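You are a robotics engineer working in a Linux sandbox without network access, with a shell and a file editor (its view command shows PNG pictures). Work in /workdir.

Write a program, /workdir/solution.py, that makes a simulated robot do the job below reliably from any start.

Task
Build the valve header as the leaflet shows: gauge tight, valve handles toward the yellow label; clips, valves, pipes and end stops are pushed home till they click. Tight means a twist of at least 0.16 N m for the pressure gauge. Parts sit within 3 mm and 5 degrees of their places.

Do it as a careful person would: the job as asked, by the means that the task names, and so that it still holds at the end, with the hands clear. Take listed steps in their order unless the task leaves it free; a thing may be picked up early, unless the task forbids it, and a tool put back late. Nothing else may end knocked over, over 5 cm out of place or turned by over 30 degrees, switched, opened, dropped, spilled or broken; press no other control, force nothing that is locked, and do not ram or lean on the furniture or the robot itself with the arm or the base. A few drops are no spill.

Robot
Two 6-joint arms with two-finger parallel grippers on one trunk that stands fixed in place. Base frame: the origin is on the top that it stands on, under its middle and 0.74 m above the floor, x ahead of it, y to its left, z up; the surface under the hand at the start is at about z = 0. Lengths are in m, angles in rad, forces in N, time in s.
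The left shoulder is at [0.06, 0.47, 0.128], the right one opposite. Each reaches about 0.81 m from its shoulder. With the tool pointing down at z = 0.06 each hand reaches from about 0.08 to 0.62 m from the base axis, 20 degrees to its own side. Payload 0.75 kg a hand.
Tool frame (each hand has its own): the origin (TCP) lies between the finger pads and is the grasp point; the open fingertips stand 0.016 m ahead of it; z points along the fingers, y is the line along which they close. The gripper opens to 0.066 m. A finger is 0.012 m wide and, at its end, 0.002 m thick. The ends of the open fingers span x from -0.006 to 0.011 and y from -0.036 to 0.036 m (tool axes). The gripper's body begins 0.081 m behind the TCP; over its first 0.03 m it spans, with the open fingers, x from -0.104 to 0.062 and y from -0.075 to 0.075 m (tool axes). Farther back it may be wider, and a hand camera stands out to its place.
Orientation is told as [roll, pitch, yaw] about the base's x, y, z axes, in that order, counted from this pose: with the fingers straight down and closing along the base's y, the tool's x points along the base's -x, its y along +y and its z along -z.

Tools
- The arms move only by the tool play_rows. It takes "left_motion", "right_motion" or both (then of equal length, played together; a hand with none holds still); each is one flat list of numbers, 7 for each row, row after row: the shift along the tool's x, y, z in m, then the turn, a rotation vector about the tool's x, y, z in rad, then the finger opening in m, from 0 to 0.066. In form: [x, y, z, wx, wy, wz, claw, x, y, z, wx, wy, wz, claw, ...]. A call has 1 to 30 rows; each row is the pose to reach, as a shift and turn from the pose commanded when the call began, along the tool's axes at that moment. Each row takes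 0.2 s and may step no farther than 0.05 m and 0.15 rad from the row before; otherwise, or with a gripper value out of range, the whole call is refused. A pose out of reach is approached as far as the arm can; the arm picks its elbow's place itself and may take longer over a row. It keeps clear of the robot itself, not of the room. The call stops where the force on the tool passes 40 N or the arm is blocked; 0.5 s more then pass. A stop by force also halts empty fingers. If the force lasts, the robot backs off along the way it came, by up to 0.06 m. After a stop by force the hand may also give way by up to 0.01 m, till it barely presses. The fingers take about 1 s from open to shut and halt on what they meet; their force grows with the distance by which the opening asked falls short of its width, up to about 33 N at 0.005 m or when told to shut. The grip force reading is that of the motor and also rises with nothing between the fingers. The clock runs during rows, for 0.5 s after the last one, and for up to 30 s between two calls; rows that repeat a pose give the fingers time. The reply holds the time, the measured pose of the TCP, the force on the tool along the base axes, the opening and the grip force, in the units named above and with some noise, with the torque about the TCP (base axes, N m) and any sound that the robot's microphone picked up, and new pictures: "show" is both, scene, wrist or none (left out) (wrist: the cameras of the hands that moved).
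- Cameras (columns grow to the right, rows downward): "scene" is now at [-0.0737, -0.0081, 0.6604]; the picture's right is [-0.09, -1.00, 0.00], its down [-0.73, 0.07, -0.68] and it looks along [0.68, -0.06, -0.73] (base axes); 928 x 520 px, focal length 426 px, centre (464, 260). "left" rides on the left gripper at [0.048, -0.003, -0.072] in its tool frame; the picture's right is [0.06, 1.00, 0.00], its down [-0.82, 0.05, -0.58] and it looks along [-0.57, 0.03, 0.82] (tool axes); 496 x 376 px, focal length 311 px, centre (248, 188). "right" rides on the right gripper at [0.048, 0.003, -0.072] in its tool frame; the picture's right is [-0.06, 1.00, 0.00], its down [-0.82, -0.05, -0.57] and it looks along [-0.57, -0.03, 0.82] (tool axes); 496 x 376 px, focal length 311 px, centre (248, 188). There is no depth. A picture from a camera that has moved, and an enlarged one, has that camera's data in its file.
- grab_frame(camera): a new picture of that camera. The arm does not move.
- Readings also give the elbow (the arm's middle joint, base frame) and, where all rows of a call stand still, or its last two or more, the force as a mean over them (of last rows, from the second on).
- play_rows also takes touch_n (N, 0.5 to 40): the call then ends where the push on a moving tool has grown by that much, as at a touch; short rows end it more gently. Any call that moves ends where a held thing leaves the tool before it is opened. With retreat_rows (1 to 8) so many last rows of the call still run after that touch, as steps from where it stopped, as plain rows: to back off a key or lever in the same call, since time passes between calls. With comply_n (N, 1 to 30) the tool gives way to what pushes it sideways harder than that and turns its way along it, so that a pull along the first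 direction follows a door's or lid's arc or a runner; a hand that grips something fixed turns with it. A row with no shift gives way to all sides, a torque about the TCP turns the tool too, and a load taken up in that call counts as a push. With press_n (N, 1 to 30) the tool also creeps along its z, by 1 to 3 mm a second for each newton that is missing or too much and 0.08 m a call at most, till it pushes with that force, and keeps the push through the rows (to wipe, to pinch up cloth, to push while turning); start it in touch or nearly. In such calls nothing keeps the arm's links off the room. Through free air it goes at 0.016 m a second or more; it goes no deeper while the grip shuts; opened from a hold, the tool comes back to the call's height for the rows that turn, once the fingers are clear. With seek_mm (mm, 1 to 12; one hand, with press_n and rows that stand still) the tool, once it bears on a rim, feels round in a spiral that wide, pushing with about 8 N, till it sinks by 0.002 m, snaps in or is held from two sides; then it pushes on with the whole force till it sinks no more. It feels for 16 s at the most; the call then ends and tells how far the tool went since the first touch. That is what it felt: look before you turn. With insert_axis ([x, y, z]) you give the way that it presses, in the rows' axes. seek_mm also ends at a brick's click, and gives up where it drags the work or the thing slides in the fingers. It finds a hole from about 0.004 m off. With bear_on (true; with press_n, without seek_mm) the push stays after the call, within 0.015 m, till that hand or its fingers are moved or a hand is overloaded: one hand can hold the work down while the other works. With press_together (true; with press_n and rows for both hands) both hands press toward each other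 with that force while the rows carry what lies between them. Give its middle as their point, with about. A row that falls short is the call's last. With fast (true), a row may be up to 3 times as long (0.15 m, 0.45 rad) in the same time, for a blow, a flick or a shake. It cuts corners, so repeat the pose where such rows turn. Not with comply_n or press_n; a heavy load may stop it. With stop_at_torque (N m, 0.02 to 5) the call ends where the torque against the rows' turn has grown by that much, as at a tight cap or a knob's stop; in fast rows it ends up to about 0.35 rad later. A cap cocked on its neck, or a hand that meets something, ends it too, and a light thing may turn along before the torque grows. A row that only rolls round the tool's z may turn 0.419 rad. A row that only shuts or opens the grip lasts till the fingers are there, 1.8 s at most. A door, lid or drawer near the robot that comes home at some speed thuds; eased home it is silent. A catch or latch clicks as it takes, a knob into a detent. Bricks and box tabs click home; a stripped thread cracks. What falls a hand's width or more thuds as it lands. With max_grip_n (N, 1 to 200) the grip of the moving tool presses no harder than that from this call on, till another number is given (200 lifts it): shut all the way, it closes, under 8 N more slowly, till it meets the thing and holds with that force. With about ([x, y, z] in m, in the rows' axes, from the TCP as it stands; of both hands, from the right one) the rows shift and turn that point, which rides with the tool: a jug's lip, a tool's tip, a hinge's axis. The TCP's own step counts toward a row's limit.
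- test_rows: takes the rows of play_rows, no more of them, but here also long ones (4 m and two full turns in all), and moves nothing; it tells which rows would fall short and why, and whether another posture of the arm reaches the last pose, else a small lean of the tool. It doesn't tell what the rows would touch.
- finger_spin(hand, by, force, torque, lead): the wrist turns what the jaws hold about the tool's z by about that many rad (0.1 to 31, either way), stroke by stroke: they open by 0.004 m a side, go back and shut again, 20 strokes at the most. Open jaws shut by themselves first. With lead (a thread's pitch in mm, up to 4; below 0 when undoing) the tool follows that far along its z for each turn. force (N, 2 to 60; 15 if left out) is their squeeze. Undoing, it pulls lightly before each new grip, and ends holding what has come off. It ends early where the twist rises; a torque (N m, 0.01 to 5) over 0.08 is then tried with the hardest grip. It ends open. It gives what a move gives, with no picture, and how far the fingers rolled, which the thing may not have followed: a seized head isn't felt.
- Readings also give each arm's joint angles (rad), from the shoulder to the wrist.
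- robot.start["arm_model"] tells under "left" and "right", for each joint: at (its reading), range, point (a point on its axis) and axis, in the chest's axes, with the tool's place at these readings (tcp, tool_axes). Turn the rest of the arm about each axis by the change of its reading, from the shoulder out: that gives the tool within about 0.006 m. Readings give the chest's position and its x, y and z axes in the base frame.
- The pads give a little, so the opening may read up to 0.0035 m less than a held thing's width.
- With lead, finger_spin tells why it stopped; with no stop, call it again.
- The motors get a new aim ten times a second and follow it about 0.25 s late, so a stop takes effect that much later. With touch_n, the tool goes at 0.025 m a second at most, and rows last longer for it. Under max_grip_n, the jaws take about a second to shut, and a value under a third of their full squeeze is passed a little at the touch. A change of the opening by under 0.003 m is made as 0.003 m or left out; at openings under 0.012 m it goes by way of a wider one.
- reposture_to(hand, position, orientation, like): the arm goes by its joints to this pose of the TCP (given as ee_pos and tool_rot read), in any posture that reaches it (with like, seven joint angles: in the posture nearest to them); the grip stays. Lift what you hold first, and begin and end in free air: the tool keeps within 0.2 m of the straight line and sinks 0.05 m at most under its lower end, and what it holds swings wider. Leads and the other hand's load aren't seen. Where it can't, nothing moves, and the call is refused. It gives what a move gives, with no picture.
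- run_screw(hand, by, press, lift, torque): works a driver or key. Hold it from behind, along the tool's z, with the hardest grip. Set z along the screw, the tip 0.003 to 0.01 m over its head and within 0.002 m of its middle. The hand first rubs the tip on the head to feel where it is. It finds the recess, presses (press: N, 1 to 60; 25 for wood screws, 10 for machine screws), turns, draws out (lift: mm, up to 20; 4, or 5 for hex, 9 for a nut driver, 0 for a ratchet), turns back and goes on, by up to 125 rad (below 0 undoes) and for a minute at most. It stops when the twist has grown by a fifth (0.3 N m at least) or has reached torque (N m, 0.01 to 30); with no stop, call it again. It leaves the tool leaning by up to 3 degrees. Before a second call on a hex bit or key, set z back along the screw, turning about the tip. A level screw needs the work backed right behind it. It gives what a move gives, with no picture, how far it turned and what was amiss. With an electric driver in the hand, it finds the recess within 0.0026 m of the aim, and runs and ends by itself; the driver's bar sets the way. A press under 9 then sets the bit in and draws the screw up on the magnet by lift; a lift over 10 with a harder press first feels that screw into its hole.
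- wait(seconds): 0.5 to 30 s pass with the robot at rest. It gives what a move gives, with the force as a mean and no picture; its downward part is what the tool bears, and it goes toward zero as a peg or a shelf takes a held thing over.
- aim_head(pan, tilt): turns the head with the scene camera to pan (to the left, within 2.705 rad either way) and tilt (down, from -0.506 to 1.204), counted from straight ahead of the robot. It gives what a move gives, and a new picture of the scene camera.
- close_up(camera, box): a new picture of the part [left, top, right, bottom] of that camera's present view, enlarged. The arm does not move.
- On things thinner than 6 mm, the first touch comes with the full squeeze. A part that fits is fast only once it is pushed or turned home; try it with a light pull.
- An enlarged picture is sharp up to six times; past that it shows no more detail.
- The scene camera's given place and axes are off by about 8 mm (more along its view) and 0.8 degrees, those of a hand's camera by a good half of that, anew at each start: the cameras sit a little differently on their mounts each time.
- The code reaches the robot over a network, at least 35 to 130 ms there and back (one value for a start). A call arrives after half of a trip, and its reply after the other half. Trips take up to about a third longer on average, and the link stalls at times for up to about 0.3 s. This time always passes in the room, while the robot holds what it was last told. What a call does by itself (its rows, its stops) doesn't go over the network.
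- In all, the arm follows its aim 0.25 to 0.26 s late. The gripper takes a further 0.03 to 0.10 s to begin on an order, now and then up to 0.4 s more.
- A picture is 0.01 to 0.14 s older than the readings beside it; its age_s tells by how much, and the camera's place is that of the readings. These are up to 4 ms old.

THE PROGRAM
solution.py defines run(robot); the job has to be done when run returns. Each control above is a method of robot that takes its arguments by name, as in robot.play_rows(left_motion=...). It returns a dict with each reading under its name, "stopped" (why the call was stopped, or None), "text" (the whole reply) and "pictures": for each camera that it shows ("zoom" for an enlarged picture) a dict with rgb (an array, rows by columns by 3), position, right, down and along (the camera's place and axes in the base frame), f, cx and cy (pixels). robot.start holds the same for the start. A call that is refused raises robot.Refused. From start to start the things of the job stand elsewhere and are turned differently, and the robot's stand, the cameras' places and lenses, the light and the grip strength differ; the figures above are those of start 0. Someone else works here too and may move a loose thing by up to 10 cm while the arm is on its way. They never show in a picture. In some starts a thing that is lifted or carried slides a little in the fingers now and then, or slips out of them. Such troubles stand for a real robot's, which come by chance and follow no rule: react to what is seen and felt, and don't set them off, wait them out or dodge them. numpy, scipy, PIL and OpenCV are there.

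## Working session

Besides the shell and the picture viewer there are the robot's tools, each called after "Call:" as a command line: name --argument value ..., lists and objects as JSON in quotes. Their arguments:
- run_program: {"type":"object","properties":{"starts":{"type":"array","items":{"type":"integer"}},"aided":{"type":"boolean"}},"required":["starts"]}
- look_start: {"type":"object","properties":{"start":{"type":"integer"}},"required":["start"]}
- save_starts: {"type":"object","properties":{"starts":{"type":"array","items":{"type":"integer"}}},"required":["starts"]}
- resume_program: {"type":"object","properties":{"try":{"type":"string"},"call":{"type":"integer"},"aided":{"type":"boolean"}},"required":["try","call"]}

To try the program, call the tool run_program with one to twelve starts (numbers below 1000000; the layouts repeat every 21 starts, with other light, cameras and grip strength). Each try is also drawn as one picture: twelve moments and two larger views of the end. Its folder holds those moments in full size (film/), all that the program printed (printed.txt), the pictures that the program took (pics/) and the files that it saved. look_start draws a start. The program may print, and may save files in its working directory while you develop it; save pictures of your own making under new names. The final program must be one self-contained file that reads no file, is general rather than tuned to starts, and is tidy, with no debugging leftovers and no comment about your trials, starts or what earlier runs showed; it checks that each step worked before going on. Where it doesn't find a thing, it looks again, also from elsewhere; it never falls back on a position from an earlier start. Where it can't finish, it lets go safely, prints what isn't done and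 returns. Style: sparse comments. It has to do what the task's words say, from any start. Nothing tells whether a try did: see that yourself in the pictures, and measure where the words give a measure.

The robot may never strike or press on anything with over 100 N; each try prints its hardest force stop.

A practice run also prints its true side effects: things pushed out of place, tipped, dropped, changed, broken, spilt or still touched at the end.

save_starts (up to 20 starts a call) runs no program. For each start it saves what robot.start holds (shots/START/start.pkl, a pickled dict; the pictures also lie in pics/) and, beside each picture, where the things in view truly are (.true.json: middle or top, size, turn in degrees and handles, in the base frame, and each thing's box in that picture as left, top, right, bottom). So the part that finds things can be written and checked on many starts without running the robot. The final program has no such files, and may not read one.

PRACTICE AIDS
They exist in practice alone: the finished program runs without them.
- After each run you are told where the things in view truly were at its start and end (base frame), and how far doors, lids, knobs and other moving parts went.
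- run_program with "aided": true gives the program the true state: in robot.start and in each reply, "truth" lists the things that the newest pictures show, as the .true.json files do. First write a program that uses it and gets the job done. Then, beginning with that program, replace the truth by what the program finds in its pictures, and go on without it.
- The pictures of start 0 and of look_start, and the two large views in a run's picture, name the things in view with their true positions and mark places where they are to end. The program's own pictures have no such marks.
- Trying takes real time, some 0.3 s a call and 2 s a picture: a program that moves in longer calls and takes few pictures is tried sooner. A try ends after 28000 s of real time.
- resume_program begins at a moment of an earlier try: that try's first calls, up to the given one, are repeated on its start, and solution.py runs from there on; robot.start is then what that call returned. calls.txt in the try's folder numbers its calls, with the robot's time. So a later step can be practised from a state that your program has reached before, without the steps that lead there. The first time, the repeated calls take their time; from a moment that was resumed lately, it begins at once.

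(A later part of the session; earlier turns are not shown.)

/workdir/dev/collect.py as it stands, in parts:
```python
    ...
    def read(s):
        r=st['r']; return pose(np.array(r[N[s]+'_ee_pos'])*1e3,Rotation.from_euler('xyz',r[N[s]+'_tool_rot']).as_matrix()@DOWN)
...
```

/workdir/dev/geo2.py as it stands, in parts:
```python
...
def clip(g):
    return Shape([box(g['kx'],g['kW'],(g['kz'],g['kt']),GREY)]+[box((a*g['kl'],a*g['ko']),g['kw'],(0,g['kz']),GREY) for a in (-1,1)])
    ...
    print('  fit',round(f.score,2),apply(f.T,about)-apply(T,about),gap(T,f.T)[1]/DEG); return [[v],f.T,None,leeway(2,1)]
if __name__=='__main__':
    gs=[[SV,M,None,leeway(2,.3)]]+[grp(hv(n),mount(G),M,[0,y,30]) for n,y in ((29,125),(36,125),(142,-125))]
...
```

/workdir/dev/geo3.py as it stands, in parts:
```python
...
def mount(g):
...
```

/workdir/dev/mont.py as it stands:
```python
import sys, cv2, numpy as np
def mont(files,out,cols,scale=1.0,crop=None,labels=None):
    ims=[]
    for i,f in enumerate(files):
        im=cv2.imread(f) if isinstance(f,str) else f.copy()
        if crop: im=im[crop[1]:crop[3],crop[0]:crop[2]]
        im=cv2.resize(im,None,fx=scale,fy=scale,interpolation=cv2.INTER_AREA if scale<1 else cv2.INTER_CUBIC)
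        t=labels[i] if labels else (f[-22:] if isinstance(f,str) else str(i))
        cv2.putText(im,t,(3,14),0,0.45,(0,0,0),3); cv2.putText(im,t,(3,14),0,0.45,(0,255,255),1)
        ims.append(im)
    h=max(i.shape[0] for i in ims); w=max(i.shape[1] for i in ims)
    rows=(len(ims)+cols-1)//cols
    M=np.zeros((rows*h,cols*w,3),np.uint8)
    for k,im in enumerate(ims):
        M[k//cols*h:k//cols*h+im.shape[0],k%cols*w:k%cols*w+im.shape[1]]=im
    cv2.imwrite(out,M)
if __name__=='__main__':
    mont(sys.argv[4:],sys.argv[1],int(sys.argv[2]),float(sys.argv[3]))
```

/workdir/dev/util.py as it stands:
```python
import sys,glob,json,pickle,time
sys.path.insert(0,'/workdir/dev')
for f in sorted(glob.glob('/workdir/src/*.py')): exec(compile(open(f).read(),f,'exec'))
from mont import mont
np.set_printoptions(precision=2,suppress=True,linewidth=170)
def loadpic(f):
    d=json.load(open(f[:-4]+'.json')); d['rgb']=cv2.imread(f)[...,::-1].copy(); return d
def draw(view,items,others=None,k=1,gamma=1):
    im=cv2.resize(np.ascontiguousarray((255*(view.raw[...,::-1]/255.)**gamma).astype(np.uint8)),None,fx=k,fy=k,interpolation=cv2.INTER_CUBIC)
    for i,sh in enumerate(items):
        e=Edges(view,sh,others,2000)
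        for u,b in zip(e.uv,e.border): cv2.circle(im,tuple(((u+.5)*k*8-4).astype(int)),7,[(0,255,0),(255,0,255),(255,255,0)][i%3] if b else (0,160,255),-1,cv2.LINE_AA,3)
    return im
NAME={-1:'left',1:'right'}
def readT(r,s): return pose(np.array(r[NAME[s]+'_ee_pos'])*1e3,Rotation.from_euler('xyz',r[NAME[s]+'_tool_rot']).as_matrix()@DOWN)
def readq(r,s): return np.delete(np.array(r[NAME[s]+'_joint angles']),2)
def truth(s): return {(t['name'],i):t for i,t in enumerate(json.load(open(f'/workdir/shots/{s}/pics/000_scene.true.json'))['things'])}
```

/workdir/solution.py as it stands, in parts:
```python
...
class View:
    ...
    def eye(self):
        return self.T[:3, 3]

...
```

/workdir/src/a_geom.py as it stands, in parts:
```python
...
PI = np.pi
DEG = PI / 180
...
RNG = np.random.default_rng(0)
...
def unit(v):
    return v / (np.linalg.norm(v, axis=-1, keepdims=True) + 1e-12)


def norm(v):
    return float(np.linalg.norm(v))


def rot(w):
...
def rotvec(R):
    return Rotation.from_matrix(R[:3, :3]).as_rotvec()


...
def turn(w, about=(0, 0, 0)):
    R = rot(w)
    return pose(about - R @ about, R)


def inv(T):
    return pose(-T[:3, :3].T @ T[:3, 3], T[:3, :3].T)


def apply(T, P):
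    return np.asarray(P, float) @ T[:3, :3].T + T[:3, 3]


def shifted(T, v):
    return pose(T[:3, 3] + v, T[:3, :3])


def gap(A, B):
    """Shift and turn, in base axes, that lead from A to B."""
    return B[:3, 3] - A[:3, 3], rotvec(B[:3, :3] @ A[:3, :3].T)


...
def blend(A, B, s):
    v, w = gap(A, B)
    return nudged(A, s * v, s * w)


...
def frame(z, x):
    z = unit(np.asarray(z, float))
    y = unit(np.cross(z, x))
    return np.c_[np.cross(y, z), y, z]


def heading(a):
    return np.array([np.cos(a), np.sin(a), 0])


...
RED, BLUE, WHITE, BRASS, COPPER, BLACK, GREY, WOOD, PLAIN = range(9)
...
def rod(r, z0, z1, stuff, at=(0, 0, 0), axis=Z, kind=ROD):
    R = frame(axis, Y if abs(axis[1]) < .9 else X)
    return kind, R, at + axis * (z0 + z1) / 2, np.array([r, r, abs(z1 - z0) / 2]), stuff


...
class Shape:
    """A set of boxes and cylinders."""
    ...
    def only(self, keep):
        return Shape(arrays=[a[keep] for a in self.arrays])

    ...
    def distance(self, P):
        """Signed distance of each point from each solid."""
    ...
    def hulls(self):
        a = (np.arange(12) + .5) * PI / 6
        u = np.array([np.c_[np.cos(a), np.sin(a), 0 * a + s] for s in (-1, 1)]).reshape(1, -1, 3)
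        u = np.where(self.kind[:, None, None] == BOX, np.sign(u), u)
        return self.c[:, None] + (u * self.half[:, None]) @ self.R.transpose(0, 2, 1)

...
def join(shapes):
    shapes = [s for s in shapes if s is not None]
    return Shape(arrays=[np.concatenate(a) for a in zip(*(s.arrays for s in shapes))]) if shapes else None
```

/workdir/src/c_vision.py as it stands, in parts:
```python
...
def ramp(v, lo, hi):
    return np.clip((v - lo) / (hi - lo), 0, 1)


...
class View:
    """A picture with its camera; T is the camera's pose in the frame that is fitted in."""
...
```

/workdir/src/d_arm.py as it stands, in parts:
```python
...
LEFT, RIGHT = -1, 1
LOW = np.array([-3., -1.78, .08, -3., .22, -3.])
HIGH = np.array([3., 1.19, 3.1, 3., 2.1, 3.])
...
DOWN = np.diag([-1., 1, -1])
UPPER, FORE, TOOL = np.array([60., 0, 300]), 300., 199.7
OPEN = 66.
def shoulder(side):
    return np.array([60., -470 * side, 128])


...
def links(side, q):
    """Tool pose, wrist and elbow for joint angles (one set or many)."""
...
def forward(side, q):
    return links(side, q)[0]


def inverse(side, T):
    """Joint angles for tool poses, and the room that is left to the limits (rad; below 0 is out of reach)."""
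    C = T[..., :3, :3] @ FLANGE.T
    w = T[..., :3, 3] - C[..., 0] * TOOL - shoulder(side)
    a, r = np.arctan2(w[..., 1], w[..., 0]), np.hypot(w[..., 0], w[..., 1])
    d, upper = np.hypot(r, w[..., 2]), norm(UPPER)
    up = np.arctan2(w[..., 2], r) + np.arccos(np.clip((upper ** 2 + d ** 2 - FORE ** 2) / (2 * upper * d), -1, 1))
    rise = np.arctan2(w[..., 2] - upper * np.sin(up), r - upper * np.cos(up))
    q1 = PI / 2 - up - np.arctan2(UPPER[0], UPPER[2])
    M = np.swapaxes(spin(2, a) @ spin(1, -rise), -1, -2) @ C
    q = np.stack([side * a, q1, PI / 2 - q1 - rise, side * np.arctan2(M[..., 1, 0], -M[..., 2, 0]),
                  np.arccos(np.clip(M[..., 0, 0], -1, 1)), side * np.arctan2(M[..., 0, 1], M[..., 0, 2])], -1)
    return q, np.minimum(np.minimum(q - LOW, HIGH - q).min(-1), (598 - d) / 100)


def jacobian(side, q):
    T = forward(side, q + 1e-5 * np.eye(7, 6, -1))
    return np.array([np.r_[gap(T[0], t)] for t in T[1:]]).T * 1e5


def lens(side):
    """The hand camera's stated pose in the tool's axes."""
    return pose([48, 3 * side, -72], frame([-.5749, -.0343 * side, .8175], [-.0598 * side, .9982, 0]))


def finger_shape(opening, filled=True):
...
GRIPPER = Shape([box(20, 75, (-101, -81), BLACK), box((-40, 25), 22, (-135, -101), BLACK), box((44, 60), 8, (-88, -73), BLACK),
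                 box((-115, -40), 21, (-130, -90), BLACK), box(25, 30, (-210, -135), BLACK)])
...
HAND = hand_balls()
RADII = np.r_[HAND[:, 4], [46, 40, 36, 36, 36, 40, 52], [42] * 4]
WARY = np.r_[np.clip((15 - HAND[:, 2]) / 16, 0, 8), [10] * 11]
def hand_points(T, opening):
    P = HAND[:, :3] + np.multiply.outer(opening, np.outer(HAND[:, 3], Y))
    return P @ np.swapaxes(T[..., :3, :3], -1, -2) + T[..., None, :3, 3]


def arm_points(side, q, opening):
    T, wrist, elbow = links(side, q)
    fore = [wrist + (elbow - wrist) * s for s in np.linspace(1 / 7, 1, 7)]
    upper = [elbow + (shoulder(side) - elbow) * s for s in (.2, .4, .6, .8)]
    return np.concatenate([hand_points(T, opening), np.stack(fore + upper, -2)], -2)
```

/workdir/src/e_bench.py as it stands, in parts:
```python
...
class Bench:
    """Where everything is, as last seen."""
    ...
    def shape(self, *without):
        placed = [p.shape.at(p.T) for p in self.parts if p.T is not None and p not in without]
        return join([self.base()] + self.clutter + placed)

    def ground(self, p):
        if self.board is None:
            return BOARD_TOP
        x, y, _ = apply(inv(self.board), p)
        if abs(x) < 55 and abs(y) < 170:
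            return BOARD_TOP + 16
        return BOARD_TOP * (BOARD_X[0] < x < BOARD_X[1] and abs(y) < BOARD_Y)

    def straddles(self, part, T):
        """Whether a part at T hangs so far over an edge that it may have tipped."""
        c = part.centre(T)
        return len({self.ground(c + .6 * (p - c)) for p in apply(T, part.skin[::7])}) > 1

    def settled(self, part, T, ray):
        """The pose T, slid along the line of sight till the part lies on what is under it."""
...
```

```bash
cd /workdir; cat > dev/t2.py <<'EOF'
exec(open("/workdir/dev/util.py").read())
D=pickle.load(open('/workdir/dev/bias.pkl','rb'))
K=np.array([1,1,1,57.3,57.3,57.3])
for d in D: d['J']=jacobian(d['s'],d['q'])
for com,soft,amp in (((0,0,-100),1,0),((0,0,-100),.01,.5),((-10,0,-110),.01,.5),((-10,0,-110),.002,.5),((-20,0,-110),.002,.5),((-20,0,-110),.01,.5),((-20,0,-110),.03,.5),((-35,0,-110),.01,.5)):
 L=[];C=[]
 for st in (13,14,15,16):
  for s in (-1,1):
    d=[x for x in D if x['st']==st and x['s']==s and x['score']>.36]
    y=np.array([np.r_[gap(x['Tr'],x['Tt'])] for x in d])
    def feats(x):
        T=x['Tr'];J=x['J']; g=-(J[2]+np.cross(J[3:].T,T[:3,:3]@com)[:,2])/1e3
        W=np.zeros((6,6)); W[:3,:3]=np.eye(3); W[3:,3:]=np.eye(3)/57.3; W[:3,3:]=np.cross(np.eye(3),T[:3,3]-[425,0,14]).T/57.3
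        Tl=np.zeros((6,6)); Tl[:3,:3]=T[:3,:3]; Tl[3:,3:]=T[:3,:3]/57.3
        return np.hstack([J/57.3*2,W*[8,8,5,.1,.1,.5],Tl*[1,1,1,.3,.3,.3],(J*g/57.3)[:,1:5]*[2,2,5,5],(J*np.tanh(g/soft)/57.3*amp)[:,3:],J[:,5:]*x['dir'][5]/57.3*.15])
    A=np.concatenate([feats(x) for x in d]); w=np.tile(K*[1,1,1,4,4,4],len(d))/.7
    Aw=A*w[:,None]; H=np.linalg.inv(Aw.T@Aw+np.eye(A.shape[1])); c=H@Aw.T@(y.ravel()*w)
    r=(y.ravel()-A@c).reshape(-1,6)
    loo=np.array([np.linalg.solve(np.eye(6)-A[6*i:6*i+6]@H@Aw[6*i:6*i+6].T*w[:6],r[i]) for i in range(len(d))]); L.append(loo); C.append(c[18:25]*[2,2,5,5,amp,amp,amp])
 L=np.concatenate(L); print(com,soft,np.sqrt((L**2).mean(0))*K,np.median(abs(L),0)*K*1.48,np.mean(C,0))
EOF
python3 dev/t2.py | cut -c1-200
```

```text
(0, 0, -100) 1 [0.95 0.73 1.12 0.3  0.41 0.21] [0.68 0.58 0.92 0.22 0.26 0.2 ] [-0.98 -0.39 -0.87  1.29  0.    0.    0.  ]
(0, 0, -100) 0.01 [0.96 0.74 1.12 0.3  0.41 0.21] [0.68 0.55 0.91 0.22 0.28 0.2 ] [-0.96 -0.39 -1.11  1.46  0.   -0.01 -0.  ]
(-10, 0, -110) 0.01 [0.95 0.73 1.12 0.3  0.41 0.21] [0.7  0.56 0.91 0.22 0.26 0.22] [-0.82  0.07 -0.67  0.51 -0.02  0.03 -0.33]
(-10, 0, -110) 0.002 [0.95 0.74 1.12 0.3  0.41 0.21] [0.7  0.58 0.93 0.22 0.28 0.21] [-0.8   0.18 -1.03  1.45 -0.   -0.   -0.13]
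(-20, 0, -110) 0.002 [0.94 0.73 1.09 0.3  0.41 0.22] [0.69 0.58 0.95 0.23 0.27 0.2 ] [-0.56  0.71 -0.13 -0.3  -0.01  0.03 -0.1 ]
(-20, 0, -110) 0.01 [0.94 0.73 1.09 0.3  0.41 0.21] [0.66 0.56 0.92 0.24 0.26 0.21] [-0.58  0.72 -0.15 -0.37 -0.01  0.04 -0.23]
(-20, 0, -110) 0.03 [0.94 0.73 1.09 0.3  0.41 0.2 ] [0.7  0.59 0.93 0.23 0.27 0.22] [-0.61  0.68  0.05 -0.09 -0.04  0.07 -0.36]
(-35, 0, -110) 0.01 [0.93 0.74 1.06 0.3  0.41 0.21] [0.65 0.61 0.81 0.24 0.27 0.2 ] [-0.34  1.34 -0.53 -0.97  0.03  0.05 -0.17]
```

```bash
cd /workdir; python3 - <<'EOF'
exec(open('/workdir/dev/util.py').read())
for s in (-1,1):
    L=[]
    for st in range(40):
        d=pickle.load(open(f'/workdir/shots/{st}/start.pkl','rb')); L.append(np.r_[gap(lens(s),inv(readT(d,s))@View(d['pictures'][NAME[s]]).told)]*[1,1,1,57,57,57]); L[-1]=np.r_[L[-1],d[NAME[s]+'_ee_pos'],d['pictures'][NAME[s]]['f']]
    L=np.array(L); print(L.mean(0),L.std(0),L.min(0)[6:],L.max(0)[6:])
EOF
cat > src/f_hand.py <<'EOF'


# ---------------------------------------------------------------- one arm

SAG = np.array([0, 45, 23, 90, 60, 0]) * 1e-3
PLAY = np.array([5, 3, 8, 2.5, 2.6, 8]) * 1e-3
PLAY_LOADED = np.array([0, 20, 0, 0, 0, 0]) * 1e-3
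STIFFNESS = np.array([150, 195, 215, 50, 70, 15]) * 1e3
MIDDLE = np.array([425., 0, 14])


class Trouble(Exception):
    """A step went wrong and has to be looked at anew."""


class Hand:
    """One arm. Joint angles are as read, poses are true ones, by what the hand camera has shown."""

    def __init__(self, robot, side):
        self.robot, self.side = robot, side
        self.name = 'left' if side == LEFT else 'right'
        self.take(robot.start)
        self.aim, self.opening = self.read, OPEN
        self.lens, self.gain = lens(side), 1.
        self.trim = np.zeros((2, 6))
        self.held, self.grip, self.load = None, None, 0.
        self.heard = ''
        # joint offsets, the bench's shift and turn, and what is left at the tool
        self.error = np.zeros(16)
        self.doubt = np.diag(np.r_[[2 * DEG] * 6, 8, 8, 5, .5 * DEG, [1] * 3, [.35 * DEG] * 3] ** 2)
        self.seen_at = self.q

    def take(self, reply):
        get = lambda key: np.array(reply[f'{self.name}_{key}'], float)
        self.read = pose(get('ee_pos') * 1e3, Rotation.from_euler('xyz', get('tool_rot')).as_matrix() @ DOWN)
        self.q = inverse(self.side, self.read)[0]
        self.width, self.force, self.torque = float(get('width')) * 1e3, get('force'), get('torque')
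        self.reply = reply

    def frames(self, error):
        return shifted(turn(error[9] * Z, MIDDLE), error[6:9]), pose(error[10:13], rot(error[13:]))

    def pose(self, q=None, error=None):
        error = self.error if error is None else error
        world, tool = self.frames(error)
        return world @ forward(self.side, (self.q if q is None else q) + error[:6]) @ tool

    def solve(self, T):
        """Joint angles for tool poses, and the room that is left to the limits (below 0 is out of reach)."""
        world, tool = self.frames(self.error)
        q, short = inverse(self.side, inv(world) @ T @ inv(tool))
        q = q - self.error[:6]
        q[..., 3::2] = (q[..., 3::2] + PI) % (2 * PI) - PI
        return q, np.minimum(q - LOW, HIGH - q).min(-1) - short / 100

    def points(self, q, opening):
        return apply(self.frames(self.error)[0], arm_points(self.side, q + self.error[:6], opening))

    def shape(self):
        T = self.pose()
        _, wrist, elbow = links(self.side, self.q + self.error[:6])
        arm = [rod(32, -20, norm(b - a), BLACK, a, unit(b - a)) for a, b in ((wrist, elbow), (elbow, shoulder(self.side)))]
        return (finger_shape(self.width) + GRIPPER).at(T) + Shape(arm)

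    def slope(self, q):
        T = self.pose(q)
        return np.array([np.r_[gap(T, self.pose(q, self.error + e))] for e in 1e-5 * np.eye(16)]).T * 1e5

    def leeway(self):
        """How far the tool may be from where it is thought to be, after the way since the last look."""
        fade = np.exp(-norm(self.q - self.seen_at) / 1.5)
        self.seen_at = self.q
        self.error[10:] *= fade
        keep = np.r_[np.ones(10), np.full(6, fade)]
        self.doubt = self.doubt * np.outer(keep, keep) + np.diag((1 - keep ** 2) * np.r_[np.zeros(10), [1] * 3, [.35 * DEG] * 3] ** 2)
        H = self.slope(self.q)
        return np.linalg.cholesky(H @ self.doubt @ H.T + np.diag([.5] * 3 + [.2 * DEG] * 3) ** 2)

    def correct(self, T, cov):
        for _ in range(2):
            H = self.slope(self.q)
            K = self.doubt @ H.T @ np.linalg.inv(H @ self.doubt @ H.T + cov)
            if _ == 0:
                before = self.error
            self.error = before + K @ (np.r_[gap(self.pose(), T)] + H @ (self.error - before))
        self.doubt = self.doubt - K @ H @ self.doubt

    def command(self, q, way, force):
        """What to ask of the soft joints so that they come to q, going this way and exerting this force."""
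        T = forward(self.side, q[:, None] + 1e-4 * np.eye(7, 6, -1))
        tip, body = T[..., :3, 3], T[..., 2, 3] - 100 * T[..., 2, 2]
        lever = (body[:, :1] - body[:, 1:]) * 10
        torque = np.einsum('nji,ni->nj', (tip[:, 1:] - tip[:, :1]) * 1e4, np.broadcast_to(force + self.load * Z, (len(q), 3)))
        trim = self.trim.mean(0) + way * (self.trim[1] - self.trim[0]) / 2
        return q - SAG * lever + way * (PLAY + PLAY_LOADED * np.abs(lever)) + torque / STIFFNESS + trim

    def send(self, aims, opening=None, **options):
        """Plays commanded poses; tells why the robot stopped, if it did."""
        self.opening = self.opening if opening is None else float(np.clip(opening, 0, OPEN))
        rows, last = [], self.aim
        for T in aims:
            v, w = gap(last, T)
            n = int(max(norm(v) / 48, norm(w) / .145)) + 1
            rows += [blend(last, T, (i + 1) / n) for i in range(n)]
            last = T
        for i in range(0, len(rows), 30):
            steps = [inv(self.aim) @ T for T in rows[i:i + 30]]
            motion = [float(v) for D in steps for v in (*D[:3, 3] / 1e3, *rotvec(D), self.opening / 1e3)]
            reply = self.robot.play_rows(**{self.name + '_motion': motion}, **options)
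            self.take(reply)
            self.heard += sound(reply)
            self.aim = self.aim @ steps[-1]
            why = reply['stopped'] or next((key for key in reply if 'out of reach' in key), None)
            if why:
                self.aim = self.read
                return why

    def follow(self, path, opening=None, learn=True, **options):
        """Goes along joint angles and leaves the joints at rest in the middle of their friction."""
        path = np.array(path)
        steps = np.diff(np.vstack([self.q, path]), axis=0)
        way = np.zeros_like(steps)
        for i, step in enumerate(steps):
            way[i] = np.where(np.abs(step) > 2e-4, np.sign(step), way[i - 1])
        moved = np.abs(path - self.q).max(0) > 4e-4
        way *= moved
        self.trim *= np.exp(-np.abs(steps).sum(0).max() / 2)
        rows = np.vstack([path, path[-1], path[-1]]), np.vstack([way, way[-1], 0 * way[-1]])
        why = self.send(forward(self.side, self.command(*rows, np.zeros(3))), opening, **options)
        if why:
            raise Trouble(why)
        if learn:
            miss = np.clip(path[-1] - self.q, -.012, .012) * moved
            self.trim += miss * np.where(way[-1] == np.array([[-1], [1]]), .6, .3)

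    def straight(self, T, step=25., start=None):
        start = self.pose() if start is None else start
        v, w = gap(start, T)
        n = int(max(norm(v) / step, norm(w) * 250 / step)) + 1
        q, room = self.solve(np.array([blend(start, T, (i + 1) / n) for i in range(n)]))
        if room.min() < -.05 or np.abs(np.diff(np.vstack([self.solve(start)[0], q]), axis=0)).max() > 1:
            raise Trouble('out of reach')
        return q

    def slide(self, T, step=25., **options):
        self.follow(self.straight(T, step), **options)

    def settle(self, T, point=(0, 0, 0), within=.5, tries=5):
        """Brings a point that rides with the tool to its place, by the three big joints; tells what is left."""
        for i in range(tries + 1):
            miss = apply(T, point) - apply(self.pose(), point)
            if norm(miss * [1, 1, .4]) < within or i == tries:
                return miss
            P = (self.pose(self.q + 1e-4 * np.eye(4, 6, -1)) @ np.r_[point, 1])[:, :3]
            step = np.linalg.solve((P[1:] - P[0]).T * 1e4, miss)
            step[np.abs(step) * [550, 250, 300] < .35 * within] = 0
            self.follow([self.q + np.r_[step, 0, 0, 0]])

    def jaws(self, opening, **options):
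        why = self.send([self.aim] * 2, opening, **options)
        if why:
            raise Trouble(why)

    def rest_at(self, q):
        """Goes to joint angles that lie in free air, which also makes sure of the commanded pose."""
        self.aim = forward(self.side, q)
        turns = Rotation.from_matrix(self.aim[:3, :3] @ DOWN).as_euler('xyz')
        self.take(self.robot.reposture_to(hand=self.name, position=list(self.aim[:3, 3] / 1e3), orientation=list(turns),
                                          like=list(np.insert(q, 2, 0))))

    def view(self, around=None, radius=0):
        """A picture by the hand camera, enlarged on a ball if one is given."""
        if around is None:
            picture = self.robot.grab_frame(camera=self.name)['pictures'][self.name]
        else:
            picture = enlarge(self.robot, self.name, self.pose() @ self.lens, self.wide, around, radius, 3)
        view = View(picture, self.gain)
        self.q = inverse(self.side, view.told @ inv(lens(self.side)))[0]
        view.T = self.pose() @ self.lens
        return view


def sound(reply):
    return ' '.join(line for line in reply['text'].lower().splitlines() if 'sound' in line or 'heard' in line)


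def enlarge(robot, camera, T, wide, around, radius, most):
    L = apply(inv(T), around)
    centre = wide.centre + wide.f * L[:2] / L[2]
    half = wide.size / 2 * np.clip(2 * radius * wide.f / L[2] / wide.size[1], 1 / most, 1)
    centre = np.clip(centre, half, wide.size - half)
    return robot.close_up(camera=camera, box=[int(round(v)) for v in np.r_[centre - half, centre + half]])['pictures']['zoom']
EOF
python3 - <<'EOF'
s=open('/workdir/src/d_arm.py').read()
s=s.replace("LOW = np.array([-3., -1.78, .08, -3., .22, -3.])","LOW = np.array([-3., -1.78, .5, -3., .22, -3.])")
s=s.replace('''"""Joint angles for tool poses, and the room that is left to the limits (rad; below 0 is out of reach)."""''','''"""Joint angles for tool poses, and by how much the stretched arm falls short."""''')
s=s.replace("return q, np.minimum(np.minimum(q - LOW, HIGH - q).min(-1), (598 - d) / 100)","return q, np.maximum(d - upper - FORE, 0)")
open('/workdir/src/d_arm.py','w').write(s)
EOF
cat > src/g_plan.py <<'EOF'


# ---------------------------------------------------------------- grips and plans

PAD = np.array([3., 0, 7])
BACK, SPARE = 55., 12.
REGRIP = 6.


class Grips:
    """Tool poses in a part's axes, as kinds by twins, with their widths and costs; firm ones will do to fit it."""

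    def __init__(self, part):
        rows = []
        for centre, across, width, cost, firm in self.pinches(part):
            base = frame(-Z if abs(across[2]) < .9 else X, np.cross(across, -Z if abs(across[2]) < .9 else X))
            for pitch in np.arange(-180, 180, 7.5 if part.kind == 'valve' else 15 if part.kind == 'header' else 11.25):
                for flip in (0, PI)[:1 if part.round and abs(across[2]) < .9 else 2]:
                    R = base @ rot(pitch * DEG * Y) @ rot(flip * Z)
                    rows.append((pose(centre - R @ PAD, R), width, cost, firm))
        T, self.width, self.cost, self.firm = (np.array(a) for a in zip(*rows))
        free = np.ones(len(T), bool)
        for back in (0, 8, 18, 32):
            P = hand_points(T @ pose(-back * Z), np.minimum(self.width + SPARE, OPEN))
            free &= (part.shape.distance(P.reshape(-1, 3)).min(0).reshape(len(T), -1) - HAND[:, 4] - WARY[:len(HAND)] / 2).min(1) > .3
        self.width, self.cost, self.firm = self.width[free], self.cost[free], self.firm[free]
        self.T = part.twins @ T[free, None]

    @staticmethod
    def pinches(part):
        p = lambda *v: np.array(v, float)
        if part.kind == 'header':
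            yield from ((p(0, y, 1), X, 25.4, abs(y + 3) / 25, True) for y in (-3, -30, 25, -50, 45))
            yield from ((p(0, y, 25), heading(a * DEG), 15.8, 3 + abs(y + 3) / 20, True) for y in (-23, 32) for a in range(0, 180, 15))
        elif part.kind == 'clip':
            yield p(0, 0, 12), X, 46, 0, True
            yield from ((p(0, 0, 15), heading(a * DEG), 20, 1.5, False) for a in (90,))
        elif part.kind == 'gauge':
            yield p(.8, 0, 45), Y, 50, 0, True
            yield p(.8, 0, 50), X, 22.5, 0, True
            yield from ((p(.8, 0, 45), rot(a * DEG * X) @ Y, 50, 1, False) for a in (-40, -20, 20, 40))
        elif part.kind == 'valve':
            yield from ((p(0, 0, 31) + 6.6 * heading(a), heading(a), 37.3, 0, True) for a in (16.3 * DEG, 0))
            yield p(0, 0, 38), Y, 23, .5, True
            yield p(0, 0, 31), Z, 62, 4, False
        elif part.kind == 'pipe':
            yield from ((p(0, 0, z), Y, 16, cost, True) for z, cost in ((55, 0), (70, .3)))
        else:
            yield p(0, 0, 12.5), Y, 24, 0, True
            yield p(0, 0, 11), Z, 22, 2, False


def clearance(obstacles, P, radii, reach=25.):
    """Least gap between balls (poses by balls by 3) and the obstacles or the table, for each pose."""
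    least = np.minimum(P[..., 2] - radii, reach)
    lo, hi = obstacles.hulls().min(1), obstacles.hulls().max(1)
    flat, r = P.reshape(-1, 3), np.broadcast_to(radii, P.shape[:-1]).ravel()
    least = least.ravel()
    pad = (r + reach)[:, None]
    upper, lower = flat + pad, flat - pad
    for k in np.flatnonzero((lo < upper.max(0)).all(1) & (hi > lower.min(0)).all(1)):
        i = np.flatnonzero(upper[:, 1] > lo[k, 1])
        i = i[(lower[i] < hi[k]).all(1) & (upper[i] > lo[k]).all(1)]
        if len(i):
            least[i] = np.minimum(least[i], obstacles.only([k]).distance(flat[i])[0] - r[i])
    return least.reshape(P.shape[:-1]).min(-1)


def lift_of(part):
    return {'header': 36., 'pipe': 28., 'valve': 28.}.get(part.kind, 22.)


class Planner:
    """Finds the grips, and the places to put a part down between them, that bring it to a goal."""

    def __init__(self, bench, hands, part, goals, extra=(), avoid=()):
        self.bench, self.hands, self.part, self.avoid = bench, hands, part, avoid
        self.obstacles = bench.shape(part)
        self.grips = part.grips = getattr(part, 'grips', None) or Grips(part)
        self.goals, self.extra = goals, list(extra)
        self.finish = np.min([self.table(T, True) for T in goals], 0) + np.where(self.grips.firm, 0, np.inf)
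        self.places = None

    def rate(self, hand, tools, widths, exact, level=0.):
        """Cost of holding the part, and of coming and going, with each of these tool poses."""
        cost = np.full(len(tools), np.inf)
        i = np.flatnonzero(tools[:, 2, 2] < .3)
        poses = np.array([tools[i], tools[i] @ pose(-BACK * Z), pose(lift_of(self.part) * Z) @ tools[i]])
        q, room = hand.solve(poses)
        room = np.where(np.abs(q - q[0]).max((0, 2)) < 1, room.min(0), -1)
        keep = np.flatnonzero(room > 0)
        opening = np.minimum(widths[i[keep]] + SPARE, OPEN)
        gaps = (hand_points(poses[0, keep], opening)[..., 2] - (RADII + WARY)[:len(HAND)]).min(1, initial=99) - level
        keep, opening, gaps = keep[gaps > 0], opening[gaps > 0], gaps[gaps > 0]
        if exact and len(keep):
            path = np.array([q[0, keep] + s * (q[n, keep] - q[0, keep]) for n, s in ((1, 0), (1, .2), (1, .5), (1, 1), (2, 1))])
            gaps = clearance(self.obstacles, hand.points(path, opening), RADII + WARY, 6).min(0)
        i, room, lean = i[keep], room[keep], np.arccos(-tools[i[keep], 2, 2])
        cost[i] = np.where(gaps > 0, 2 * ramp(gaps, 3, 0) + 3 * ramp(room, .3, 0) ** 2 + .7 * lean ** 2, np.inf)
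        return cost

    def costs(self, hand, T, exact):
        g = self.grips
        level = 0 if exact else apply(T, self.part.skin)[:, 2].min()
        return self.rate(hand, (T @ g.T).reshape(-1, 4, 4), np.repeat(g.width, g.T.shape[1]), exact, level).reshape(g.T.shape[:2])

    def table(self, T, exact):
        return np.array([self.costs(hand, T, exact).min(1) for hand in self.hands])

    def free_places(self):
        bench, part = self.bench, self.part
        tall = self.obstacles.only(self.obstacles.hulls()[..., 2].max(1) > BOARD_TOP + 3)
        spots = np.array([(x, y, 0.) for x in np.arange(300, 601, 20) for y in np.arange(-480, 481, 20)])
        spots[:, 2] = [bench.ground(p) for p in spots]
        margin = min(part.radius, 40) + 22
        level = [all(bench.ground(p + margin * heading(a)) == p[2] for a in np.arange(8) * PI / 4) for p in spots]
        space = tall.distance(spots + 12 * Z).min(0)
        merit = np.where(level & (space > margin - 5) & (spots[:, 2] <= BOARD_TOP), np.minimum(space, 75), -np.inf)
        merit -= ramp(np.hypot(spots[:, 0] - 60, np.abs(spots[:, 1]) - 470), 480, 720) * 25
        if part.T is not None:
            merit -= np.linalg.norm(spots - part.centre(), axis=1) / 40
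        out = list(self.extra)
        for _ in range(7):
            best = spots[merit.argmax()]
            if merit.max() == -np.inf:
                break
            merit[np.linalg.norm(spots - best, axis=1) < 110] = -np.inf
            for rest in part.lying(15 if part.kind in ('valve', 'header') else 30):
                T = shifted(rest, best)
                P = apply(T, part.skin[::3])
                if self.stays(rest) and tall.distance(P).min() > 8 and not bench.straddles(part, T):
                    out.append(T)
        return out

    def stays(self, rest):
        upright = rest[2, 2] > .9
        return {'header': upright, 'pipe': False}.get(self.part.kind, True)

    def survey_places(self):
        if self.places is None:
            self.places = self.free_places()
            self.exact = np.zeros(len(self.places), bool)
            self.tables = np.array([self.table(T, False) for T in self.places]).reshape(-1, *self.finish.shape)
            rolls = [self.part.round and abs(T[2, 2]) < .5 or self.part.kind in ('valve', 'gauge') and T[2, 2] > .9 for T in self.places]
            self.toll = REGRIP + 1.5 * np.array(rolls)

    def onward(self):
        """The cost from each place on, and from each grip on."""
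        held = self.finish + self.grips.cost
        lying = np.full(len(self.places), np.inf)
        for _ in range(3 * bool(self.places)):
            lying = (self.tables + held).min((1, 2)) + self.toll
            held = np.minimum(self.finish, (self.tables + lying[:, None, None]).min(0)) + self.grips.cost
        return lying, held

    def confirmed(self, place, lying, held):
        """Checks the places of the best plan from this place on for obstacles; true if all had been checked."""
        for _ in range(4):
            if not self.exact[place]:
                self.tables[place], self.exact[place] = self.table(self.places[place], True), True
                return False
            h, c = np.unravel_index((self.tables[place] + held).argmin(), held.shape)
            via = self.tables[:, h, c] + lying
            if self.finish[h, c] <= via.min():
                break
            place = via.argmin()
        return True

    def pick(self):
        """The hand, the tool's pose in the part's axes and the width for the next grip."""
        g, part = self.grips, self.part
        first = np.array([self.costs(hand, part.T, True) for hand in self.hands])
        for side, T in self.avoid:
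            D = np.linalg.norm((part.T @ g.T - T)[..., :3, :3], axis=(-1, -2))
            first[[hand.side for hand in self.hands].index(side)] += 2.5 * np.exp(-(D / .5) ** 2)
        held = self.finish + g.cost
        if (first.min(2) + held).min() > REGRIP + 1:
            self.survey_places()
            while self.places:
                lying, held = self.onward()
                h, c = np.unravel_index((first.min(2) + held).argmin(), held.shape)
                via = self.tables[:, h, c] + lying
                if self.finish[h, c] <= via.min() or self.confirmed(via.argmin(), lying, held):
                    break
        total = first + held[..., None]
        h, c, t = np.unravel_index(total.argmin(), total.shape)
        self.total = total.min()
        if not np.isfinite(self.total):
            raise Trouble(f'no grip brings the {part.name} to its place')
        return self.hands[h], g.T[c, t], g.width[c], g.firm[c]

    def put(self, hand, firm):
        """Where to take the held part, and whether that is a goal."""
        def best(T, exact):
            poses = T @ self.part.twins
            level = 0 if exact else apply(T, self.part.skin)[:, 2].min()
            cost = self.rate(hand, poses @ hand.grip, np.full(len(poses), hand.width), exact, level)
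            cost += .1 * np.abs(hand.solve(poses @ hand.grip)[0] - hand.q).max(1)
            return cost.min(), poses[cost.argmin()]

        cost, goal = min((best(T, True) for T in self.goals), key=lambda b: b[0])
        cost += 0 if firm else np.inf
        if cost > REGRIP + 2:
            self.survey_places()
            found = [best(T, False) for T in self.places]
            checked = set()
            while self.places:
                lying, held = self.onward()
                via = np.array([c for c, _ in found]) + lying
                i = int(via.argmin())
                if not via[i] < cost:
                    break
                if i not in checked:
                    found[i] = best(self.places[i], True)
                    checked.add(i)
                elif self.confirmed(i, lying, held):
                    return found[i][1], False
        if not np.isfinite(cost):
            raise Trouble(f'no way on with the {self.part.name} as it is held')
        return goal, True


def route(hand, goal, obstacles, opening):
    """Joint angles along a free way to the goal, arched as high as it needs to be."""
    def gaps(path):
        least = clearance(obstacles, hand.points(path, opening), RADII + WARY)
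        if hand.held is None:
            return least
        T = hand.pose(path) @ inv(hand.grip)
        P = hand.held.skin[::3] @ np.swapaxes(T[:, :3, :3], 1, 2) + T[:, None, :3, 3]
        return np.minimum(least, clearance(obstacles, P, 1.))

    def spaced(corners, step):
        fine = np.concatenate([np.linspace(a, b, 40, endpoint=False) for a, b in zip(corners, corners[1:])] + [corners[-1:]])
        P = hand.points(fine, opening)[:, [0, len(HAND) - 4, len(HAND) - 1]]
        way = np.r_[0, np.cumsum(np.linalg.norm(np.diff(P, axis=0), axis=-1).max(1) + 1e-6)]
        at = np.linspace(0, way[-1], int(way[-1] / step) + 2)
        return np.array([np.interp(at, way, joint) for joint in fine.T]).T, np.minimum(at, way[-1] - at)

    def raised(q, by):
        for inward in (0, .3, .7, 1.2):
            T = hand.pose(q)
            up, room = hand.solve(shifted(T, by * (Z + inward * unit((shoulder(hand.side) - T[:3, 3]) * [1, 1, 0]))))
            if room > 0 and np.abs(up - q).max() < 1.2:
                return up
        return q - np.array([0, by / 500, 0, 0, 0, 0])

    start = hand.q
    heights = [hand.pose(q)[2, 3] for q in (start, goal)]
    ways = [[start, goal]]
    for top in np.arange(min(heights) + 30, 380, 35):
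        a, b = (raised(q, max(top - z, 15)) for q, z in zip((start, goal), heights))
        ways += [[start, a, b, goal], [start, a, (a + b) / 2 - [0, .25, 0, 0, 0, 0], b, goal]]
    for _ in range(40):
        a, b = (raised(q, RNG.uniform(20, 200)) for q in (start, goal))
        ways.append([start, a, np.clip((a + b) / 2 + RNG.normal(size=6) * [.3, .25, .25, .5, .4, .8], LOW, HIGH), b, goal])
    ends = np.minimum(gaps(np.array([start, goal])).min(), 6) - 3
    best = -np.inf, None
    for corners in ways:
        path, far = spaced(corners, 12)
        margin = (gaps(path) - np.minimum(ends + far / 5, 16)).min()
        best = max(best, (margin, corners), key=lambda b: b[0])
        if margin > 0:
            break
    if best[0] < -8:
        raise Trouble('no free way')
    path, _ = spaced(best[1], 8)
    at, i = [], 0
    while i < len(path) - 1:
        i += int(np.clip(1 + min(i, len(path) - 1 - i) / 2.5, 1, 5 if hand.held is None else 4))
        at.append(min(i, len(path) - 1))
    return path[at]
EOF
cat > dev/layout.py <<'EOF'
exec(open("/workdir/dev/util.py").read())
class FakeRobot:
    def __init__(s,st): s.start=pickle.load(open(f'/workdir/shots/{st}/start.pkl','rb'))
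def alltruth(st):
    out={}
    for k in (st,st+21):
        if k<40:
            for c in ('scene','left','right'):
                for t in json.load(open(f'/workdir/shots/{k}/pics/000_{c}.true.json'))['things']:
                    out[t['name'],round(t['centre'][0],2) if 'clip' in t['name'] else 0,round(t['centre'][1],1) if 'clip' in t['name'] else 0]=t
    return list(out.values())
def bench_of(st):
    b=Bench(); tr=alltruth(st); get=lambda n:[t for t in tr if n in t['name']]
    C=lambda t:np.array(t['centre'])*1e3
    my=C(get('header mount')[0])[1]; M=b.board=b.mount=pose([425,my,14]); t=get('leaflet')[0]
    b.clutter=[TRAY.at(M@pose([-125,445,-14])),LEAFLET.at(pose(C(t)*[1,1,0],rot(Z*(t['yaw']-90)*DEG)))]
    clips=get('clip')
    for p in b.parts:
        t=clips.pop() if p.kind=='clip' and clips else ([x for x in get(p.kind) if (p.colour or '') in x['name'] and (p.kind!='header' or 'brass' in x['name'])]+[None])[0]
        if t is None or (p.kind=='clip' and 'clip' not in t['name']): print('missing',st,p.name); continue
        yaw,tilt=t['yaw']*DEG,t['tilt']*DEG; R=rot(Z*yaw)
        if p.kind=='header': R=rot(Z*(yaw-PI/2)); mid=[0,-9,8.5]
        elif p.kind=='clip': R=rot(Z*(yaw+PI/2)); mid=[0,0,9.5]
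        elif p.kind=='pipe': mid=[0,0,42.5]
        elif p.kind=='stop': R=R@rot(X*tilt); mid=[0,0,11]
        elif p.kind=='gauge': mid=[0,0,35]; R=frame(heading(yaw-PI/2),-Z) if t['tilt']>45 else rot(Z*(yaw-PI/2))
        else:
            mid=[6.6,0,31]; R=rot(Z*(yaw-PI/2))
            if t['tilt']>45:
                a=heading(yaw+PI/2); a=a*np.sin(tilt)+Z*abs(np.cos(tilt))*np.sign(a[0]); R=frame(a,heading(yaw)-.29*Z)
        p.T=pose(C(t)-R@mid,R)
        if p.kind!='pipe': p.T=b.settled(p,p.T,-Z)
    return b
def goals_of(b,p):
    H=b.mount@pose([0,0,41]); extra=[]
    if p.kind=='header': return [H],[H@FLIP]
    if p.kind=='clip': return [b.mount@pose([0,y,43]) for y in (-SADDLE_Y,SADDLE_Y) if not any(c.home and abs(c.T[1,3]-b.mount[1,3]-y)<9 for c in b.parts if c.kind=='clip')],[]
    if p.kind=='gauge': return [H@pose([0,STUD_Y,20],rot(Z*a*DEG)) for a in range(0,360,15)],[]
    return [H@pose([0,SPIGOT_Y[p.colour],{'valve':16,'pipe':62,'stop':133}[p.kind]])],[]
ORDER=['header','first clip','second clip','gauge','blue valve','white valve','red valve','red pipe','white pipe','blue pipe','red stop','white stop','blue stop']
if __name__=='__main__':
  for st in map(int,sys.argv[1:]):
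    b=bench_of(st); hands=[Hand(FakeRobot(st),s) for s in (LEFT,RIGHT)]; line=f'{st} my{b.mount[1,3]:.0f}'; t0=time.time()
    for h in hands: h.q=h.solve(pose([350,-540*h.side,270],DOWN))[0]
    for n in ORDER:
        p=b[n]; gs,ex=goals_of(b,p); line+=' |'+(n[0]+n.split()[-1][0] if ' ' in n else n[:2])
        try:
            if p.T is None: raise Trouble('?')
            for k in range(5):
                pl=Planner(b,hands,p,gs,ex); h,G,w,firm=pl.pick()
                if k==0: line+=f' {pl.total:.0f}:'
                h.q=route(h,h.solve(p.T@G@pose(-BACK*Z))[0],b.shape(),w+SPARE)[-1]
                h.grip,h.width,h.held=G,w,p; h.q=h.solve(shifted(p.T@G,Z*lift_of(p)))[0]
                T,done=pl.put(h,firm); line+=f'{h.name[0]}{w:.0f}'+('' if done else '>')
                route(h,h.solve(shifted(T@G,Z*lift_of(p)))[0],b.shape(p),w)
                p.T=T; h.held=None; h.q=h.solve(T@G@pose(-BACK*Z))[0]
                if done: break
        except Trouble as e: line+=' FAIL('+str(e)[:9]+')'; h.held=None
        p.T=gs[0] if p.kind!='clip' or not done else p.T; p.home=True
    print(line,f'{time.time()-t0:.0f}s',flush=True)
EOF
export OMP_NUM_THREADS=1; (python3 dev/layout.py 0 1 2 > /tmp/l1.txt 2>&1 &  python3 dev/layout.py 3 4 5 > /tmp/l2.txt 2>&1; wait); cat /tmp/l1.txt /tmp/l2.txt
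```

```text
[ -0.34   0.17   0.87  -0.01   0.06  -0.01   0.33   0.33   0.24 311.2 ] [0.45 0.42 0.26 0.06 0.07 0.06 0.02 0.25 0.02 0.  ] [  0.29   0.06   0.22 311.2 ] [  0.39   0.75   0.28 311.2 ]
[ -0.38  -0.28   0.39  -0.02   0.06  -0.     0.32  -0.2    0.24 311.2 ] [0.54 0.58 0.23 0.06 0.06 0.05 0.03 0.2  0.02 0.  ] [  0.26  -0.74   0.21 311.2 ] [  0.36  -0.06   0.3  311.2 ]
0 my50 |he 3:l25 |fc 0:l46 |sc 8:r20>r46 |ga 0:l50 |bv 11:r62>r37 |wv 13:r62>r37 |rv 1:r37 |rp 0:l16 |wp 0:l16 |bp 0:l16 |rs 1:r24 |ws 1:l24 |bs 1:r24 32s
1 my-50 |he 11:r16>r25 |fc FAIL(no grip b) |sc 0:r46 |ga 4:l50 |bv 1:r37 |wv 2:r37 |rv 1:r37 |rp 1:l16 |wp 1:l16 |bp 0:l16 |rs 0:r24 |ws 1:l24 |bs 1:r24 26s
2 my50 |he 5:r16 |fc 3:l46 |sc 1:r46 |ga 1:l50 |bv 11:r62>r37 |wv 11:r62>r37 |rv 0:r37 |rp FAIL(no grip b) |wp 1:l16 |bp 0:l16 |rs FAIL(no grip b) |ws 1:l24 |bs 1:r24 30s
3 my-50 |he 11:r16>r25 |fc 0:l46 |sc 0:r46 |ga FAIL(no grip b) |bv 1:l37 |wv 1:r37 |rv 11:r62>r37 |rp 1:l16 |wp 1:l16 |bp 0:l16 |rs 0:r24 |ws 1:l24 |bs 10:r24>r24 34s
4 my50 |he 3:l25 |fc 0:l46 |sc 8:r20>r46 |ga 12:l50>l50 |bv 2:r37 |wv 7:r37>r37 |rv 10:r37>r37 |rp 1:l16 |wp 0:l16 |bp 0:l16 |rs 1:r24 |ws 1:l24 |bs 1:r24 42s
5 my50 |he 3:l25 |fc 0:l46 |sc 0:r46 |ga 2:l50 |bv 1:r37 |wv 1:r37 |rv 8:r37>r37 |rp 1:l16 |wp 0:l16 |bp 0:l16 |rs FAIL(no grip b) |ws 1:l24 |bs 1:r24 28s
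```

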